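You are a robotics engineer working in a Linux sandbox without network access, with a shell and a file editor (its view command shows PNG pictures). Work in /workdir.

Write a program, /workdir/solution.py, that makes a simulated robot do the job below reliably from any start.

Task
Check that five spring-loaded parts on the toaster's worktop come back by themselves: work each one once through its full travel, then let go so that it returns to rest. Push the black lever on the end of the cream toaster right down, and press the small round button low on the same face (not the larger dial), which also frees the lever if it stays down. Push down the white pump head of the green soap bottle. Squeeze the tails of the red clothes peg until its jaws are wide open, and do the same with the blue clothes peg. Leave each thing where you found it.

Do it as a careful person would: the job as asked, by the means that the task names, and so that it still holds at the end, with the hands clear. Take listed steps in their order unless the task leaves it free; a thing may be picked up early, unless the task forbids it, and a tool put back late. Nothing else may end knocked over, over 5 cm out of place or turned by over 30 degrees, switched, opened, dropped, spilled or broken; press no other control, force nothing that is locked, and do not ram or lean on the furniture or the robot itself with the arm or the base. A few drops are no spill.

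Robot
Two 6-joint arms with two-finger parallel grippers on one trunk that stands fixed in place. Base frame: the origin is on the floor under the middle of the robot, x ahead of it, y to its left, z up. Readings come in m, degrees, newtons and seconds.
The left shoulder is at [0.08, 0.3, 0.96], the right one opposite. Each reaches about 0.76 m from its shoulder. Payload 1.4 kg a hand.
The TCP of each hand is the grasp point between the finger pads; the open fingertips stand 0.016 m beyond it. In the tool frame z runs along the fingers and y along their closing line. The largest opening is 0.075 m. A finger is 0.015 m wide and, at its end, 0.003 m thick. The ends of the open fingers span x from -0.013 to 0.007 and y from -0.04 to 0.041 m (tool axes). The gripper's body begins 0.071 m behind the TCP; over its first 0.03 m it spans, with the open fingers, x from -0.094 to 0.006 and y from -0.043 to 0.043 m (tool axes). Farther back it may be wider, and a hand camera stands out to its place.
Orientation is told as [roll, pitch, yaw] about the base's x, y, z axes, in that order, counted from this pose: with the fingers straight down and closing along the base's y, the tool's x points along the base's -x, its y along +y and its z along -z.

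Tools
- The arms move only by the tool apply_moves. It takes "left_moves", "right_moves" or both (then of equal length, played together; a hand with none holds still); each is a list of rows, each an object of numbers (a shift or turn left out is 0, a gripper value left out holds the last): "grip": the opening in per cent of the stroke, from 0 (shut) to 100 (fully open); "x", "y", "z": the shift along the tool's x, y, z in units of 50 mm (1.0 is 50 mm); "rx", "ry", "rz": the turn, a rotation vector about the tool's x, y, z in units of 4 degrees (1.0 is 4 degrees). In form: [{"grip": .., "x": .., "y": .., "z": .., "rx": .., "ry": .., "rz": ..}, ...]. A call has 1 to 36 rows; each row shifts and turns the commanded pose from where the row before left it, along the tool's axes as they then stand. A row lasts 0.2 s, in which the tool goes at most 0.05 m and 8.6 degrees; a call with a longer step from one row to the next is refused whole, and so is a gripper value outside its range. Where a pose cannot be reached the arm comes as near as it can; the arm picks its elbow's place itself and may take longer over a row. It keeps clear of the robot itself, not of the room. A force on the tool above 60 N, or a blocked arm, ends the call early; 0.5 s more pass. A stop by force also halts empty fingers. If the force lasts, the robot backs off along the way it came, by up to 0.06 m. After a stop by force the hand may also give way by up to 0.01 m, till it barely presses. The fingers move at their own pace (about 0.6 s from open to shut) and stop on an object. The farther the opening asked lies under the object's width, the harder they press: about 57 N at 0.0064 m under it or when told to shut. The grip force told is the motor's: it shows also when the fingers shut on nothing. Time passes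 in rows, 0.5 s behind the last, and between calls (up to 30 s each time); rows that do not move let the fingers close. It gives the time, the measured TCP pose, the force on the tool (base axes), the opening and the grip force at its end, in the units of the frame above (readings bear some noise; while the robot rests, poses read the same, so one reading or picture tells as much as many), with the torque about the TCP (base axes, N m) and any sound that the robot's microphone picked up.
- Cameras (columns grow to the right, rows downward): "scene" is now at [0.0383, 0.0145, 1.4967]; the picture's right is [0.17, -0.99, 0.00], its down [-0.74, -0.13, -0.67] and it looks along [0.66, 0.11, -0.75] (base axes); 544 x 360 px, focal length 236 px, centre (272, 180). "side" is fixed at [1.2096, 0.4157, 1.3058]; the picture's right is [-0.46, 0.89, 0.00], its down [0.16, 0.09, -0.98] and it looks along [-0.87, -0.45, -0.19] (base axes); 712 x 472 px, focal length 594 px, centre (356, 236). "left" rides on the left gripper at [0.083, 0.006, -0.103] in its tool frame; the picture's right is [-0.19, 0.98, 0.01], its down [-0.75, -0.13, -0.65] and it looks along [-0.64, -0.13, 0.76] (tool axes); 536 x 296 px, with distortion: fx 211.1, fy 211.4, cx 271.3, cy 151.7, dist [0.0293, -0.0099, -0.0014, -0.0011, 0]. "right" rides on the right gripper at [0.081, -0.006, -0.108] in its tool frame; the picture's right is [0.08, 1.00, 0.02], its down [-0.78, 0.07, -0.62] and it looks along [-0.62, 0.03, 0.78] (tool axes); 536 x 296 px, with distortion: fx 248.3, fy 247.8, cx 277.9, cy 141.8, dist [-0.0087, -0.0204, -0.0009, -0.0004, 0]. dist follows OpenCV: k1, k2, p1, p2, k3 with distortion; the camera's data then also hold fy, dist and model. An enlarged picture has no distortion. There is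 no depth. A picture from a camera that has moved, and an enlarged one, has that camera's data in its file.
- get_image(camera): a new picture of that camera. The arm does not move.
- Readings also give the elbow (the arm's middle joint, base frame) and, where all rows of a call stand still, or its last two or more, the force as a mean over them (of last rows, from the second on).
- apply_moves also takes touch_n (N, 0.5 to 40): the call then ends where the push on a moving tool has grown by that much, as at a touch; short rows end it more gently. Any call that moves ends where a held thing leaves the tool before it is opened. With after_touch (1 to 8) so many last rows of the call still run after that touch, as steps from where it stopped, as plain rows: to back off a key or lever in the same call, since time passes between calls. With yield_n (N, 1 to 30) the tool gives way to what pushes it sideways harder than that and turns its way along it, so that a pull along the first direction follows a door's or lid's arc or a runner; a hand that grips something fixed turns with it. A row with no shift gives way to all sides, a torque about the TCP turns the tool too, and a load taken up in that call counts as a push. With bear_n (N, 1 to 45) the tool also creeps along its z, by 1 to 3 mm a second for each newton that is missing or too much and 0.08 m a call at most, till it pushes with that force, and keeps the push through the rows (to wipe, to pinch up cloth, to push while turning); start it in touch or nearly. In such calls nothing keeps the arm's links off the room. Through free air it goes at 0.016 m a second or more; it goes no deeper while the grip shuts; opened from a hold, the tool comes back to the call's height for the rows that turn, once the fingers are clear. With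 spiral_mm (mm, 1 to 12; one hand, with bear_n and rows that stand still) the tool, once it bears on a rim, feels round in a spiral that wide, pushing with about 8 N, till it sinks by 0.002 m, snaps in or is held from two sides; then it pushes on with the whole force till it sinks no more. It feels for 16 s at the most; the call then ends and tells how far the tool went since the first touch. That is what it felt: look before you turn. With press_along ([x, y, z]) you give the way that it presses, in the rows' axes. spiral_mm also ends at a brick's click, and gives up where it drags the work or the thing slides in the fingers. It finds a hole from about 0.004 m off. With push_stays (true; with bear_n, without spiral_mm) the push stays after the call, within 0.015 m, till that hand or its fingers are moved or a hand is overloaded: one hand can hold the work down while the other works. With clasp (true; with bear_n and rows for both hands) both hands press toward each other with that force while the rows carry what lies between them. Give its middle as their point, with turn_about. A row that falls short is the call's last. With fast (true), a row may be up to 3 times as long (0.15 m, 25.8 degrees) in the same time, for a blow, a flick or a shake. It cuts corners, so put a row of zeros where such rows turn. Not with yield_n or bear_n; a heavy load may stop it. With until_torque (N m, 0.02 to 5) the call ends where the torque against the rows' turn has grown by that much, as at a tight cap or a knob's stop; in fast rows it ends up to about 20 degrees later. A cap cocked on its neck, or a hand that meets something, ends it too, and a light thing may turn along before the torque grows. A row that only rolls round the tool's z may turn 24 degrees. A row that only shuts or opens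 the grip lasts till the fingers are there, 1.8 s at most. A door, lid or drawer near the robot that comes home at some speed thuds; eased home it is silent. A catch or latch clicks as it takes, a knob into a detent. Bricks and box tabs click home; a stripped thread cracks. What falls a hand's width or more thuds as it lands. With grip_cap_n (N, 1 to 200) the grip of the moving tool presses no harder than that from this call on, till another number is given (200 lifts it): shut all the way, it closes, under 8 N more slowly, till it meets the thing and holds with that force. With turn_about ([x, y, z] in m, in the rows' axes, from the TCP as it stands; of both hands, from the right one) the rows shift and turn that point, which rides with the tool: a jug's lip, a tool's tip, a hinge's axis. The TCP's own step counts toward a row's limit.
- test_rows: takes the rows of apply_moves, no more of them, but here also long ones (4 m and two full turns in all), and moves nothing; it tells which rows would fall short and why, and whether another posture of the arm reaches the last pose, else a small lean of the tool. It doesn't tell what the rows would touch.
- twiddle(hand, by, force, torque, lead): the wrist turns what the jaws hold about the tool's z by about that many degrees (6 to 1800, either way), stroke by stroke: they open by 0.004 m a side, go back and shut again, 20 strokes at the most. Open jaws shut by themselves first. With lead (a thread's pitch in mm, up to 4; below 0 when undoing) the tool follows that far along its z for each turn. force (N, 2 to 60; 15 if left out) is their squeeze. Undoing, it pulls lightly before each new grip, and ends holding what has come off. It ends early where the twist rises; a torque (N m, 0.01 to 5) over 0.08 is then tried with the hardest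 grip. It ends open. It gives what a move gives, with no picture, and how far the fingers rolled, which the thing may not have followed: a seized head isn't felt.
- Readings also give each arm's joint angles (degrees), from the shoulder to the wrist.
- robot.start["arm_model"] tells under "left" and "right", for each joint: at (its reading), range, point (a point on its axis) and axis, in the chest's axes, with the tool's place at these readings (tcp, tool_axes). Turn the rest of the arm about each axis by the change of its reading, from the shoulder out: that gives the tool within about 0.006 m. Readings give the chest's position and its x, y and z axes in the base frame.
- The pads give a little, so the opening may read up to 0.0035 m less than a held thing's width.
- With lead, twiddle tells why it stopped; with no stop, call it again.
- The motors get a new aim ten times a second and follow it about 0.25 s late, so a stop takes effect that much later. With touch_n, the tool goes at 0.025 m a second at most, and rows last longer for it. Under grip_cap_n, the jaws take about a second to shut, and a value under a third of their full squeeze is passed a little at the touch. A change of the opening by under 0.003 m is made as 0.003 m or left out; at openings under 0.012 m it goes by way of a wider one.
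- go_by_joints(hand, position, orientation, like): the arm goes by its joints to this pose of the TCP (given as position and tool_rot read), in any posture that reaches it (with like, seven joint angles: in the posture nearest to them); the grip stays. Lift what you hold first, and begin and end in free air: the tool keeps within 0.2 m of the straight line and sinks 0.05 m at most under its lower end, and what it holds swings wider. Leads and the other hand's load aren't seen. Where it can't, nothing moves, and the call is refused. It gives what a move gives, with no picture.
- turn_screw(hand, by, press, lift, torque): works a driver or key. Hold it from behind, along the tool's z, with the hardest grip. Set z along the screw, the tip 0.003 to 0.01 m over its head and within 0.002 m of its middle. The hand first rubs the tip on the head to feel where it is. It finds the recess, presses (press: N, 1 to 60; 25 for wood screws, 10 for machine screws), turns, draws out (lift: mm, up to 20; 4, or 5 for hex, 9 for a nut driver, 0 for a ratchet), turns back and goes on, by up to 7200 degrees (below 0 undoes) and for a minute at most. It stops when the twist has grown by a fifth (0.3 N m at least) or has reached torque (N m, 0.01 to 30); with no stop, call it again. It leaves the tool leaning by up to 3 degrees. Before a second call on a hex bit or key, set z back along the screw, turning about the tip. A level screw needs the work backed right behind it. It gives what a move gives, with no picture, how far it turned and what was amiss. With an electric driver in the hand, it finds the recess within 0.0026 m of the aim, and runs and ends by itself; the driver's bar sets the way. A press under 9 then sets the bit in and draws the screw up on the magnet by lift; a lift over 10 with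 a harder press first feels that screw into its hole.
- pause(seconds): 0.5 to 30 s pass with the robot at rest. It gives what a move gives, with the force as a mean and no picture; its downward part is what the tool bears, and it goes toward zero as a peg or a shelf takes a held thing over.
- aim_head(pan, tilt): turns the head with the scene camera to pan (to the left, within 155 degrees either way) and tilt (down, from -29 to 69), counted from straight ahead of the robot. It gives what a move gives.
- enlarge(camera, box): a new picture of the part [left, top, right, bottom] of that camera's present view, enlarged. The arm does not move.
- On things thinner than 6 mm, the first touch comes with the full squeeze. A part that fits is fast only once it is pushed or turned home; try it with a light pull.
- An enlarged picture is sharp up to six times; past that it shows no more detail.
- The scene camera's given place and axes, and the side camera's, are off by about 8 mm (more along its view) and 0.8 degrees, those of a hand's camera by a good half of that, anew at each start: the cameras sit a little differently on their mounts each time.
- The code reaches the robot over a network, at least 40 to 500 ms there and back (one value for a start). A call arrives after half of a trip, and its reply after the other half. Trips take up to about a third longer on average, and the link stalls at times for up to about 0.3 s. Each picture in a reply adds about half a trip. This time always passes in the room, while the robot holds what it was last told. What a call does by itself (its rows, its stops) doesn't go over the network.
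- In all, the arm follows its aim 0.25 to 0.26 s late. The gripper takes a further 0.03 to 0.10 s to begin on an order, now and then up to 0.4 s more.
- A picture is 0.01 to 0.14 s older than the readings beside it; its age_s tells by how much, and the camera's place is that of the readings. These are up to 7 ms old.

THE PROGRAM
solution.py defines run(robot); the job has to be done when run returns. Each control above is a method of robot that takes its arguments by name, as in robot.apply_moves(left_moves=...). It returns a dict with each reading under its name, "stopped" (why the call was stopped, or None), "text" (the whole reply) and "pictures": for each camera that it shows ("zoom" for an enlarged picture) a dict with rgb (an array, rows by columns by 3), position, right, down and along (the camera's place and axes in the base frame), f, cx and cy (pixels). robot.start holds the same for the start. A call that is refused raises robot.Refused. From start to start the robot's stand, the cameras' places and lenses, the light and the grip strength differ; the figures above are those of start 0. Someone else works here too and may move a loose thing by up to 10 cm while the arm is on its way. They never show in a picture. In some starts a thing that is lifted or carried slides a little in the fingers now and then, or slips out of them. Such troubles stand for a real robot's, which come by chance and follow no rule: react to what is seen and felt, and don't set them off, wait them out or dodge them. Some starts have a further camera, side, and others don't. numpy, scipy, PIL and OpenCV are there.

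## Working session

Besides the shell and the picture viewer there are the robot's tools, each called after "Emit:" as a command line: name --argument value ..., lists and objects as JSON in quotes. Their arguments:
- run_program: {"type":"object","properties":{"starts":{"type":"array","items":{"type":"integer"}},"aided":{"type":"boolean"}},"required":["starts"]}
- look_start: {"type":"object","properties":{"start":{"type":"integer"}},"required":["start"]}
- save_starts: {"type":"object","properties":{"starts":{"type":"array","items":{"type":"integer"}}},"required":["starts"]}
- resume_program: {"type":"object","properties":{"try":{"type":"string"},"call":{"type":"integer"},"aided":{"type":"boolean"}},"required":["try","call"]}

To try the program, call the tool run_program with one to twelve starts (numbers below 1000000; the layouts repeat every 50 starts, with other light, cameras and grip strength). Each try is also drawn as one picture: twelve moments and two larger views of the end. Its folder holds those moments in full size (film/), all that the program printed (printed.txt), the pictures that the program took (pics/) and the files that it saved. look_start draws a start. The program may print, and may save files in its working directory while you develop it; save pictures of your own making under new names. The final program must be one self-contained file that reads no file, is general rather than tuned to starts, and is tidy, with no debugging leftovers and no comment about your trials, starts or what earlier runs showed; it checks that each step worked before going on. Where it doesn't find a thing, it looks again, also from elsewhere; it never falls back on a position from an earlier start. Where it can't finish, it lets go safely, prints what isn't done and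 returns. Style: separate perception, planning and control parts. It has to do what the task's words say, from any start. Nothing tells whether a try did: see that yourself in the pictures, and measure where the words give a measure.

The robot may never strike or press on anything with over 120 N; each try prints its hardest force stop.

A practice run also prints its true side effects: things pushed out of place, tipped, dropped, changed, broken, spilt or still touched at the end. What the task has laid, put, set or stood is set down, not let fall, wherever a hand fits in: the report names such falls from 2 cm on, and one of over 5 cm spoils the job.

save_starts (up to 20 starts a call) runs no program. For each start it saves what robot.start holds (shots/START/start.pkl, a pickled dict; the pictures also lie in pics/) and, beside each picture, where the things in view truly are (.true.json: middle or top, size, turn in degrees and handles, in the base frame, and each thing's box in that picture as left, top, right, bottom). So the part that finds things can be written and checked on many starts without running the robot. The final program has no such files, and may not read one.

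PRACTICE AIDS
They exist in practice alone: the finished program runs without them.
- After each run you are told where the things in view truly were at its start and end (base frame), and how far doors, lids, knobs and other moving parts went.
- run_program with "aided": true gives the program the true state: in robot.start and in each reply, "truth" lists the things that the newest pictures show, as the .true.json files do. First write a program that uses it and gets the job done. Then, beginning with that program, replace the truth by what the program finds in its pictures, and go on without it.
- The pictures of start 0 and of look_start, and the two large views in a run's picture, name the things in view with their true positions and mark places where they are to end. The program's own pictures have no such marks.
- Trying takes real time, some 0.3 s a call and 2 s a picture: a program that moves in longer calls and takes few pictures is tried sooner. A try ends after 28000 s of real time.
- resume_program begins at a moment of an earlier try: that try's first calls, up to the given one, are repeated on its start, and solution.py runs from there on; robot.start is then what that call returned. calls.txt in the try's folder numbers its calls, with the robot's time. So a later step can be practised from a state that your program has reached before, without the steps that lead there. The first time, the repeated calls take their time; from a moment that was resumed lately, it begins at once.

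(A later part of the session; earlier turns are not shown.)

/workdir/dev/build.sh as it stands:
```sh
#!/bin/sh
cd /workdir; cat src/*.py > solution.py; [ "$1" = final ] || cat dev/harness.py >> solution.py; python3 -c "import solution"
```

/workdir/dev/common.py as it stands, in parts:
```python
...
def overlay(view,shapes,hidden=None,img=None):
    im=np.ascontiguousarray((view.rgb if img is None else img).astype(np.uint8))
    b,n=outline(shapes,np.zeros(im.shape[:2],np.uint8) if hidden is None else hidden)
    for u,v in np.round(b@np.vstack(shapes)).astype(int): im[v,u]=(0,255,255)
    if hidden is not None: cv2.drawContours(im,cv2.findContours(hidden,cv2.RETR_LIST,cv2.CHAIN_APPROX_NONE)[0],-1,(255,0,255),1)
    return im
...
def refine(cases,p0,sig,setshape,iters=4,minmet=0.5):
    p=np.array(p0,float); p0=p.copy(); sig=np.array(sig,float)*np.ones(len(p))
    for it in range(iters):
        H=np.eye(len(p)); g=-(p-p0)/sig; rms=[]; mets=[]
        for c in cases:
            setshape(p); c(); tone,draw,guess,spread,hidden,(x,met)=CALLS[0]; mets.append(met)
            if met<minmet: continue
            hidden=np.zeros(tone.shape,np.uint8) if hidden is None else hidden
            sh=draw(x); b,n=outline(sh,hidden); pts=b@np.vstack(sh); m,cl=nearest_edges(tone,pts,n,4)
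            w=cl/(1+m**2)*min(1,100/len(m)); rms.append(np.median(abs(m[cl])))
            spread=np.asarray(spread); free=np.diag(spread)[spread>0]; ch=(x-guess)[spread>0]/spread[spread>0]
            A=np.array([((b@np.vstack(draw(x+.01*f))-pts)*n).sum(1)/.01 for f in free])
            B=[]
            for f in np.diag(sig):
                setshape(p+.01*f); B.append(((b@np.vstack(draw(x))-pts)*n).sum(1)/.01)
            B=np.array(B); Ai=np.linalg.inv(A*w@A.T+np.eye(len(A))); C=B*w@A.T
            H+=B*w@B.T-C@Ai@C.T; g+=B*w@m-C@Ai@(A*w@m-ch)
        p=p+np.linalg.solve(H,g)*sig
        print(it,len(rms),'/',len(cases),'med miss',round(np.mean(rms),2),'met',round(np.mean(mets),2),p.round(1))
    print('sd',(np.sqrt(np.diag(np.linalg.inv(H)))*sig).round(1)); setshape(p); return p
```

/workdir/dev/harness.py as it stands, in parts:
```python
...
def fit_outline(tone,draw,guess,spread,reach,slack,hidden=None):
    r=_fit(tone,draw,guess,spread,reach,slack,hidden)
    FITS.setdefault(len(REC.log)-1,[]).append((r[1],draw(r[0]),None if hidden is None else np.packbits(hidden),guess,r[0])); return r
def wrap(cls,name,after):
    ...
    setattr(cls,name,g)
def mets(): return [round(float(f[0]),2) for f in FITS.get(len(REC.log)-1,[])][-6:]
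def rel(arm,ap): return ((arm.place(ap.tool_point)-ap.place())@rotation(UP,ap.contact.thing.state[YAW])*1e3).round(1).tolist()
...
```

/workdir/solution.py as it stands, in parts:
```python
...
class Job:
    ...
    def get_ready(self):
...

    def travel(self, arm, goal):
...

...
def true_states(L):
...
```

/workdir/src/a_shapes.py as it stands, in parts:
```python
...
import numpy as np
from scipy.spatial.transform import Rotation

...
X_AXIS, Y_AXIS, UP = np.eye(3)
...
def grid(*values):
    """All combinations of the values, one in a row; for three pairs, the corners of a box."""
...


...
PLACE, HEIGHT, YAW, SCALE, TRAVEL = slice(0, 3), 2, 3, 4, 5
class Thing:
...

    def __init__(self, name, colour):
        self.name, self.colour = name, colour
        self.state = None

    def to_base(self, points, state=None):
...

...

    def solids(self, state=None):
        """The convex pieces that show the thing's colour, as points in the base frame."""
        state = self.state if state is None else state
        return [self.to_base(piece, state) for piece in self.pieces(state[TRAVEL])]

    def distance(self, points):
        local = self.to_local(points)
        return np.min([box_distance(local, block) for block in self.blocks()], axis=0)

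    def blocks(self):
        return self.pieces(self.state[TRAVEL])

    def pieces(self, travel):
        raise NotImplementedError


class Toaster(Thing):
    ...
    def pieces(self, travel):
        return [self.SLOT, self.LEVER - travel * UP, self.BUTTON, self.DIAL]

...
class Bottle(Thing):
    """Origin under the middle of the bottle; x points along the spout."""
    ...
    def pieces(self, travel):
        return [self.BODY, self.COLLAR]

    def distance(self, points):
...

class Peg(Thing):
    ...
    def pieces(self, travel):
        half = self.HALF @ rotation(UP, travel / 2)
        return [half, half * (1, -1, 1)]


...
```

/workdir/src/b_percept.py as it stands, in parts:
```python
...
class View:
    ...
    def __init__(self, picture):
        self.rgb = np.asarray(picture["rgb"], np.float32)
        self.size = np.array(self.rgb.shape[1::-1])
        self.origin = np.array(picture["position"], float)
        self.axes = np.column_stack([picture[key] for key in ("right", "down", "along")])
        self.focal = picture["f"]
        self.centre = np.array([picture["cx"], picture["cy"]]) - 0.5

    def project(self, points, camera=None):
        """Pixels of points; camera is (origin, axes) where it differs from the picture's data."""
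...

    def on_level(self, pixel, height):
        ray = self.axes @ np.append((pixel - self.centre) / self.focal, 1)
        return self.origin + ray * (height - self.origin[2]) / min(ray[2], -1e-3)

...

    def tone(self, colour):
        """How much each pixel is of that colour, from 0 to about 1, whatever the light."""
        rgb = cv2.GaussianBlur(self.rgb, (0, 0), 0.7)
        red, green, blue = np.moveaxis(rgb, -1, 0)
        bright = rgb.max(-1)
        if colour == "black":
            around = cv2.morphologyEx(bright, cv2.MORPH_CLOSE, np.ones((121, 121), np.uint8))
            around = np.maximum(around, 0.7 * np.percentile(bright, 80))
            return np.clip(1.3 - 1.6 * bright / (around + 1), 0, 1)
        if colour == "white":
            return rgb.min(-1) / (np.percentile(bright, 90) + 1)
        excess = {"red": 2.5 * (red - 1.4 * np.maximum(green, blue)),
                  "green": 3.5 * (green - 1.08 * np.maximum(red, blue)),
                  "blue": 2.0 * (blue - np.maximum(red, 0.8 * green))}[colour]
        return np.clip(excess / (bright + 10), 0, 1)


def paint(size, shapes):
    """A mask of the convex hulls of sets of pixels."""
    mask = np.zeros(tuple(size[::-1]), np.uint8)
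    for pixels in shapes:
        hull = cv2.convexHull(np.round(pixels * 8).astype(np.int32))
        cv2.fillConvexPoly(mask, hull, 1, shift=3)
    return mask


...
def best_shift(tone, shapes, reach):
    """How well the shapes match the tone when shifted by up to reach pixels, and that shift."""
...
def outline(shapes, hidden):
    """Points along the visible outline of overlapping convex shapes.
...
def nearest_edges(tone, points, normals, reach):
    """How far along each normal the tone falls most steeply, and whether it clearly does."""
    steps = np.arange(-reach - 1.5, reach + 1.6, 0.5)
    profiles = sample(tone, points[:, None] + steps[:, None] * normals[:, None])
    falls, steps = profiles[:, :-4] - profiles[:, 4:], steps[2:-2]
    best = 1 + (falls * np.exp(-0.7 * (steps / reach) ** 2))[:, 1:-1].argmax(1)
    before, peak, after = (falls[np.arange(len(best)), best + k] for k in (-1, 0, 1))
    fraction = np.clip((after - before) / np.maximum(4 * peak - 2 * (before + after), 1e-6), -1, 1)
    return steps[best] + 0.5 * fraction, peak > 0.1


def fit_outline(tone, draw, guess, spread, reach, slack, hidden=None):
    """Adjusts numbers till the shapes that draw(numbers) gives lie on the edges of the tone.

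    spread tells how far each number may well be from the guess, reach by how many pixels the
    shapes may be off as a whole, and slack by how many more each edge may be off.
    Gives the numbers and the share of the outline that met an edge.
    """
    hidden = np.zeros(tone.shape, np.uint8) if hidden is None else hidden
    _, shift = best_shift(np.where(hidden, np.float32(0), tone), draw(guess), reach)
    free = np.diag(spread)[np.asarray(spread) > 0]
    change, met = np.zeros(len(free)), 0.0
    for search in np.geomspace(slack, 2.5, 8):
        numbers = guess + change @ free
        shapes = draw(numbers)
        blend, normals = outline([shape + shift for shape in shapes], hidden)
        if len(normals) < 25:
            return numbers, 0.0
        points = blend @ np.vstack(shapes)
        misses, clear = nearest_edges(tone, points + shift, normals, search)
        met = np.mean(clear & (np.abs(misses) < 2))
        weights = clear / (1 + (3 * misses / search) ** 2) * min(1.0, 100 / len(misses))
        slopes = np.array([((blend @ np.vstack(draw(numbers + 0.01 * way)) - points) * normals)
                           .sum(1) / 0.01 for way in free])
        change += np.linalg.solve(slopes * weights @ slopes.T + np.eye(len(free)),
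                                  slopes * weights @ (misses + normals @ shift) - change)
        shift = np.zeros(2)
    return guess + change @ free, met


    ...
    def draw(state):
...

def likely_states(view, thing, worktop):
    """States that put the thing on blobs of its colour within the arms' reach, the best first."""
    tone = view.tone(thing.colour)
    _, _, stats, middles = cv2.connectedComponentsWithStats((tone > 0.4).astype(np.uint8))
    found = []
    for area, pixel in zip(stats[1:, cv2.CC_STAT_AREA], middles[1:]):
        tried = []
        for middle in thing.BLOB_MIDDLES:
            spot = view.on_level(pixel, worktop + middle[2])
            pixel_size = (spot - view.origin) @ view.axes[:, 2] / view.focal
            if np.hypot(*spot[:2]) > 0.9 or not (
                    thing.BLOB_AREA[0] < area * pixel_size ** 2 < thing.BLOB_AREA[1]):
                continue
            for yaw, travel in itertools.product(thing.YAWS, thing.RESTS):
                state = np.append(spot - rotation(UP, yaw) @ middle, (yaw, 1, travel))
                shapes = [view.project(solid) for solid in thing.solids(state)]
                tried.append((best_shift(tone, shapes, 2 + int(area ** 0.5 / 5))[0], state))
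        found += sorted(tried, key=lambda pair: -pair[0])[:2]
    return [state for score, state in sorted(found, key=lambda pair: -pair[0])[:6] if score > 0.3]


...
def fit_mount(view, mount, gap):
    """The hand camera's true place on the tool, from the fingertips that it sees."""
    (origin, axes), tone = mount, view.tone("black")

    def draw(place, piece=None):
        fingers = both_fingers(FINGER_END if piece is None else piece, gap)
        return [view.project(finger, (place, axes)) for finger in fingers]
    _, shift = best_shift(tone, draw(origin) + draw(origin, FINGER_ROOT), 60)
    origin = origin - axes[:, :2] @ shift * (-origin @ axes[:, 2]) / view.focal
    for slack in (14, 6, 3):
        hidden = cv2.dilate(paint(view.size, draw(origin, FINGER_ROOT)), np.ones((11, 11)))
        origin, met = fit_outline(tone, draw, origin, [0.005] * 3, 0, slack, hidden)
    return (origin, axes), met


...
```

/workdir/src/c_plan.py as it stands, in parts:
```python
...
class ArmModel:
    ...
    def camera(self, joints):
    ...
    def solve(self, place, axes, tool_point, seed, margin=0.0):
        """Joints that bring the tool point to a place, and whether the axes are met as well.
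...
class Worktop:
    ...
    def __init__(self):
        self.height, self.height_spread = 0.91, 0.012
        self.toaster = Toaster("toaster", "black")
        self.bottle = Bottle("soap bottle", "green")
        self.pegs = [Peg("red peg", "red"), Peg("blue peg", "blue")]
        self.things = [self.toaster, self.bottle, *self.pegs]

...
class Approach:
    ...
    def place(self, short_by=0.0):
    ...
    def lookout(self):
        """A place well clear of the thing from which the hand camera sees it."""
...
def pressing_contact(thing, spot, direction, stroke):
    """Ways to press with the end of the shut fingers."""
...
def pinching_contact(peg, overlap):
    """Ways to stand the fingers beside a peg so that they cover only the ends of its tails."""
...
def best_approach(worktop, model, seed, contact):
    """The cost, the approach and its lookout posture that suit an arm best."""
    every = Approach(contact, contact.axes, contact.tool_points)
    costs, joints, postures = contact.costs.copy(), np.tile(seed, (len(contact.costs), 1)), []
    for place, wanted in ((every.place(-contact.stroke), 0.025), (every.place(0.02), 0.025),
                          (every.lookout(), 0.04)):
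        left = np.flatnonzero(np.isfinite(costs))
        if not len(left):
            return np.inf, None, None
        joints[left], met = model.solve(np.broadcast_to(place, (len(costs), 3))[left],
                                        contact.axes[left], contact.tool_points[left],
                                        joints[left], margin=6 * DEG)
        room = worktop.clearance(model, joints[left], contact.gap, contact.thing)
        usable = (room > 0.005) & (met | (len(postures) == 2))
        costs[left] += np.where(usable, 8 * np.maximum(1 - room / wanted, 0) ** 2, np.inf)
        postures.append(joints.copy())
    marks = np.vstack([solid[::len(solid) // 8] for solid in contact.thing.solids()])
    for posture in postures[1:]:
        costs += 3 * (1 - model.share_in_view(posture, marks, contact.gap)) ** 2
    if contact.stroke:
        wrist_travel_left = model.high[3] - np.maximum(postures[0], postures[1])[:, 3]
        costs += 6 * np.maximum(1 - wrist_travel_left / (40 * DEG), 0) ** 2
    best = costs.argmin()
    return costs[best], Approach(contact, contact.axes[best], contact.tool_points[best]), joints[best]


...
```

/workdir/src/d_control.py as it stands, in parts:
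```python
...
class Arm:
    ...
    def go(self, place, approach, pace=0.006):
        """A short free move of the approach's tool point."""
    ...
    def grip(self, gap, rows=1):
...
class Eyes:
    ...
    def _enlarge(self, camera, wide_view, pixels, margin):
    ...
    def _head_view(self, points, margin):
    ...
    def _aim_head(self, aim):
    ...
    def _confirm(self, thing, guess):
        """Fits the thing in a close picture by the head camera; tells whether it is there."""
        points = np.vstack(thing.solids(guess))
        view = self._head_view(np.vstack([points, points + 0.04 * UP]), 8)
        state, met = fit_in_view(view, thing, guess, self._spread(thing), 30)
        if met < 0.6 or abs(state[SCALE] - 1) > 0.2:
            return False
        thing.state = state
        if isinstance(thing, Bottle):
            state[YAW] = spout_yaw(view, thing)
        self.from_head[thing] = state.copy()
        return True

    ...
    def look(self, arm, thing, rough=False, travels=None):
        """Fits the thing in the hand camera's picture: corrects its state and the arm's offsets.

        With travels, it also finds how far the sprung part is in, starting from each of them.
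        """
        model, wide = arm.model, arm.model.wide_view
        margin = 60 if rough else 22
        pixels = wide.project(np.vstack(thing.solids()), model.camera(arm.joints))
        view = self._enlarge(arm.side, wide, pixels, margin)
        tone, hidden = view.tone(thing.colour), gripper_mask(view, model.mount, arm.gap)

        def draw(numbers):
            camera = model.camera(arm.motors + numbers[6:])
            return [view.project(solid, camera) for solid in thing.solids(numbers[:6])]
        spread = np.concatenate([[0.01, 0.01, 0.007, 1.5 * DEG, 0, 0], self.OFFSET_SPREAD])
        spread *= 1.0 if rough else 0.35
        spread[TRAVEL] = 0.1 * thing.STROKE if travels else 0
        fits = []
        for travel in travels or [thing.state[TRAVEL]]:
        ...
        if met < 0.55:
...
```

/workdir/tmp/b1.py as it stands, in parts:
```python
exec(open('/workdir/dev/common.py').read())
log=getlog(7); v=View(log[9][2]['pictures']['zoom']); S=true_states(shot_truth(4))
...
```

```bash
cd /workdir && cp -r src src_v1 && python3 - <<'E'
import re
p='src/b_percept.py'; s=open(p).read()
a=s.index('    def tone(self'); b=s.index('def paint')
s=s[:a]+'''    def tone(self, colour):
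        """How much each pixel is of that colour, from about 0 to 1, whatever the light."""
        if colour not in self.tones:
            rgb = cv2.GaussianBlur(self.rgb, (0, 0), 0.7)
            bright = rgb.max(-1)
            light = cv2.morphologyEx(bright, cv2.MORPH_CLOSE, np.ones((121, 121), np.uint8))
            light = cv2.blur(np.maximum(light, 0.7 * np.percentile(bright, 80)), (41, 41)) + 1
            red, green, blue = np.moveaxis(rgb, -1, 0) / light
            self.tones = {"black": np.clip(1.3 - 1.6 * bright / light, 0, 1),
                          "white": rgb.min(-1) / light,
                          "red": np.clip(1.8 * (red - green), 0, 1.2),
                          "green": np.clip(0.3 + 2.2 * (green - np.maximum(red, blue)), -0.2, 1),
                          "blue": np.clip(0.45 + blue - red, 0, 1)}
        return self.tones[colour]


'''+s[b:]
s=s.replace('''picture["cy"]]) - 0.5
''','''picture["cy"]]) - 0.5
        self.tones = {}
''')
s=s.replace('''    def on_level(self''','''    def draw(self, thing, state, camera=None):
        """The pixels of the thing's pieces, layer by layer."""
        return [[self.project(thing.to_base(piece, state), camera) for piece in layer]
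                for layer in thing.layers(state[TRAVEL])]

    def on_level(self''')
a=s.index('def fit_outline'); b=s.index('def likely_states')
s=s[:a]+'''def match_outline(tones, layers, hidden, reach):
    """The outline of layers of shapes, the last in front, and how it misses their tones' edges."""
    parts = []
    for tone, shapes in zip(tones[::-1], layers[::-1]):
        blend, normals = outline(shapes, hidden)
        parts.append((blend, normals, *nearest_edges(tone, blend @ np.vstack(shapes), normals, reach)))
        hidden = hidden | cv2.dilate(paint(hidden.shape[::-1], shapes), np.ones((5, 5)))
    blends, *rest = zip(*parts[::-1])
    return block_diag(*blends), *map(np.concatenate, rest)


def fit_outline(tones, draw, guess, spread, reach, slack, hidden=None):
    """Adjusts numbers till the layers that draw(numbers) gives lie on the edges of their tones.

    spread tells how far each number may well be from the guess, reach by how many pixels the
    shapes may be off as a whole, and slack by how many more each edge may be off.
    Gives the numbers and the share of the outline that met an edge.
    """
    def pixels(numbers):
        return np.vstack(sum(draw(numbers), []))
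    hidden = np.zeros(tones[0].shape, np.uint8) if hidden is None else hidden
    backdrop = np.median(tones[0])
    _, shift = best_shift(np.where(hidden, backdrop, tones[0]), draw(guess)[0], reach)
    free = np.diag(spread)[np.asarray(spread) > 0]
    change, met = np.zeros(len(free)), 0.0
    for search in np.geomspace(slack, 2.5, 9):
        numbers = guess + change @ free
        layers = [[shape + shift for shape in layer] for layer in draw(numbers)]
        blend, normals, misses, clear = match_outline(tones, layers, hidden, search)
        if len(normals) < 25:
            return numbers, 0.0
        met = np.mean(clear & (np.abs(misses) < 2))
        weights = clear / (1 + (3 * misses / search) ** 2) * min(1.0, 100 / len(misses))
        moves = np.array([pixels(numbers + 0.01 * way) for way in free]) - pixels(numbers)
        slopes = (blend @ moves * normals).sum(-1) / 0.01
        change += np.linalg.solve(slopes * weights @ slopes.T + np.eye(len(free)),
                                  slopes * weights @ (misses + normals @ shift) - change)
        shift = np.zeros(2)
    return guess + change @ free, met


def fit_in_view(view, thing, guess, spread, reach):
    return fit_outline([view.tone(colour) for colour in thing.colours],
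                       lambda state: view.draw(thing, state), guess, spread, reach, 4 + reach / 8)


'''+s[b:]
s=s.replace('''    steps = np.arange(-reach - 1.5''','''    if not len(points):
        return np.zeros(0), np.zeros(0, bool)
    steps = np.arange(-reach - 1.5''')
s=s.replace('tone = view.tone(thing.colour)\n    _, _, stats','tone = view.tone(thing.colours[0])\n    _, _, stats').replace('(tone > 0.4)','(tone > 0.6)')
s=s.replace('shapes = [view.project(solid) for solid in thing.solids(state)]','shapes = view.draw(thing, state)[0]')
s=s.replace('''        origin, met = fit_outline(tone, draw, origin, [0.005] * 3, 0, slack, hidden)''','''        origin, met = fit_outline([tone], lambda place: [draw(place)], origin, [0.005] * 3, 0,
                                  slack, hidden)''')
open(p,'w').write(s)

p='src/a_shapes.py'; s=open(p).read()
s=s.replace('from scipy.spatial','from scipy.linalg import block_diag\nfrom scipy.spatial')
s=s.replace('''    def __init__(self, name, colour):
        self.name, self.colour = name, colour''','''    def __init__(self, name, *colours):
        self.name, self.colours = name, colours''')
a=s.index('    def solids(self'); b=s.index('    def distance(self')
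s=s[:a]+'''    def corners(self, state=None):
        """Points all round its coloured pieces, in the base frame."""
        state = self.state if state is None else state
        return self.to_base(np.vstack(sum(self.layers(state[TRAVEL]), [])), state)

'''+s[b:]
s=s.replace('''        return self.pieces(self.state[TRAVEL])

    def pieces(self, travel):
        raise''','''        return self.layers(self.state[TRAVEL])[0]

    def layers(self, travel):
        """For each of its colours, the convex pieces that show it."""
        raise''')
s=s.replace('def pieces','def layers').replace('return [self.SLOT, self.LEVER - travel * UP, self.BUTTON, self.DIAL]','return [[self.SLOT, self.LEVER - travel * UP, self.BUTTON, self.DIAL]]').replace('return [self.BODY, self.COLLAR]','return [[self.BODY, self.COLLAR], [self.HEAD - travel * UP]]').replace('return [half, half * (1, -1, 1)]','return [[half, half * (1, -1, 1)]]')
open(p,'w').write(s)
p='src/c_plan.py'; s=open(p).read()
s=s.replace('Bottle("soap bottle", "green")','Bottle("soap bottle", "green", "white")')
s=s.replace('''    marks = np.vstack([solid[::len(solid) // 8] for solid in contact.thing.solids()])''','''    pieces = sum(contact.thing.layers(contact.thing.state[TRAVEL]), [])
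    marks = contact.thing.to_base(np.vstack([piece[::len(piece) // 8] for piece in pieces]))''')
open(p,'w').write(s)
p='src/d_control.py'; s=open(p).read()
s=s.replace('np.vstack(thing.solids(guess))','thing.corners(guess)').replace('np.vstack(thing.solids())','thing.corners()')
s=s.replace('tone, hidden = view.tone(thing.colour), gripper','tone, hidden = [view.tone(colour) for colour in thing.colours], gripper')
s=s.replace('''            camera = model.camera(arm.motors + numbers[6:])
            return [view.project(solid, camera) for solid in thing.solids(numbers[:6])]''','''            return view.draw(thing, numbers[:6], model.camera(arm.motors + numbers[6:]))''')
open(p,'w').write(s)
E
cat > dev/collect.py <<'E'

# ==== data collection: pictures from the head and from the planned hand poses, by the truth, no touching
def _carry(self):
    W=self.worktop; E=self.eyes; R=self.robot
    self.get_ready(); E._aim_head(E.HEAD_AIMS[0])
    area = grid((0.3, 0.75), (-0.28, 0.28), W.height + np.array([0, 0.1]))
    E._head_view(area,0); DATA=[('over',len(R.log)-1)]
    def truth():
        S=true_states(list(R.truth.values()))
        for t in W.things: t.state=S[t.name].copy()
        W.height=W.toaster.state[2]
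    truth()
    for t in W.things:
        p=t.corners(); E._head_view(np.vstack([p,p+.02*UP]),12); DATA.append(('head',len(R.log)-1,t.name,t.state.copy()))
    T=W.toaster;B=W.bottle
    for k,mk in (('l',lambda:pressing_contact(T,T.LEVER_TOP,-UP,T.STROKE)),('b',lambda:pressing_contact(T,T.BUTTON_FACE,X_AXIS,.002)),('p',lambda:pressing_contact(B,B.HEAD_TOP,-UP,B.STROKE)),('r',lambda:pinching_contact(W.pegs[0],.01)),('u',lambda:pinching_contact(W.pegs[1],.01))):
        truth(); c=mk()
        cost,ap,q,arm=min([(*best_approach(W,a.model,a.rest,c),a) for a in self.arms],key=lambda p:p[0])
        if not np.isfinite(cost) or cost>8: continue
        try:
            arm.grip(c.gap); self.travel(arm,q)
            for j,margin in enumerate((60,30)):
                if j: arm.go(ap.place(0.028),ap)
                w=arm.model.wide_view; E._enlarge(arm.side,w,w.project(c.thing.corners(),arm.model.camera(arm.joints)),margin)
                old=c.thing.state.copy(); truth()
                DATA.append(('hand',len(R.log)-1,c.thing.name,c.thing.state.copy(),k,j,arm.side,arm.motors.copy(),arm.gap,arm.model.mount))
                if np.abs(old-c.thing.state).max()>.005: _print('MOVED',c.thing.name,c.thing.state-old); break
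            if j: arm.go(ap.lookout(),ap,.012)
            self.travel(arm,arm.rest)
        except Setback as e: _print(k,e)
    pickle.dump(DATA,open('data.pkl','wb'))
    return []
Job.carry_out=_carry
E
sh dev/build.sh && cat dev/collect.py >> solution.py && python3 dev/plantest.py lbp 0 4
```

```text
0 l r 1.3 [-10  55 -90] [ 26  36  72  23 119 -67] room [21, 36, 36] 0.8s
0 b l 0.4 [-40  65 -90] [31 72 28 15 82 86] room [19, 38, 38] 0.7s
0 p l 1.2 [-30  55  75] [ 14  38  53  35  77 -84] room [22, 54, 54] 0.8s
4 l l 1.2 [-40  55  75] [ 49  35  71  20  97 -70] room [24, 50, 50] 0.9s
4 b l 0.4 [-50  65 -90] [ 32  39  88 -11  73  82] room [21, 41, 41] 0.8s
4 p l 1.0 [  0  50 -90] [ 21  19  78  35 106 104] room [22, 54, 54] 1.0s
```

```bash
cd /workdir && python3 - <<'E'
p='dev/harness.py'; s=open(p).read()
s=s.replace("FITS.setdefault(len(REC.log)-1,[])","FITS.setdefault(CUR[0],[])")
s=s.replace("def mets():","CUR=[0]\nwrap(View,'__init__',lambda s,r,p:setattr(s,'idx',len(REC.log)-1))\nwrap(View,'tone',lambda s,r,c:CUR.__setitem__(0,s.idx))\ndef mets():")
open(p,'w').write(s)
p='dev/common.py'; s=open(p).read()
s=s.replace('''    b,n=outline(shapes,np.zeros(im.shape[:2],np.uint8) if hidden is None else hidden)
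    for u,v in np.round(b@np.vstack(shapes)).astype(int)''','''    if not isinstance(shapes[0],list): shapes=[shapes]
    z=np.zeros(im.shape[:2],np.uint8)
    b,n,_,_=match_outline([z.astype(np.float32)]*len(shapes),shapes,z if hidden is None else hidden,3)
    for u,v in np.round(b@np.vstack(sum(shapes,[]))).astype(int)''')
s=s.replace("hidden=np.zeros(tone.shape,np.uint8)","hidden=np.zeros(tone[0].shape,np.uint8)")
s=s.replace("sh=draw(x); b,n=outline(sh,hidden); pts=b@np.vstack(sh); m,cl=nearest_edges(tone,pts,n,4)","b,n,m,cl=match_outline(tone,draw(x),hidden,5); d0=draw; draw=lambda x:sum(d0(x),[]); pts=b@np.vstack(draw(x))")
s+='''
def rundir(n): return glob.glob(f'/workdir/runs/{n:03d}_*')[0]
'''
open(p,'w').write(s)
E
sh dev/build.sh && cat dev/collect.py >> solution.py
```

```text
(no output)
```

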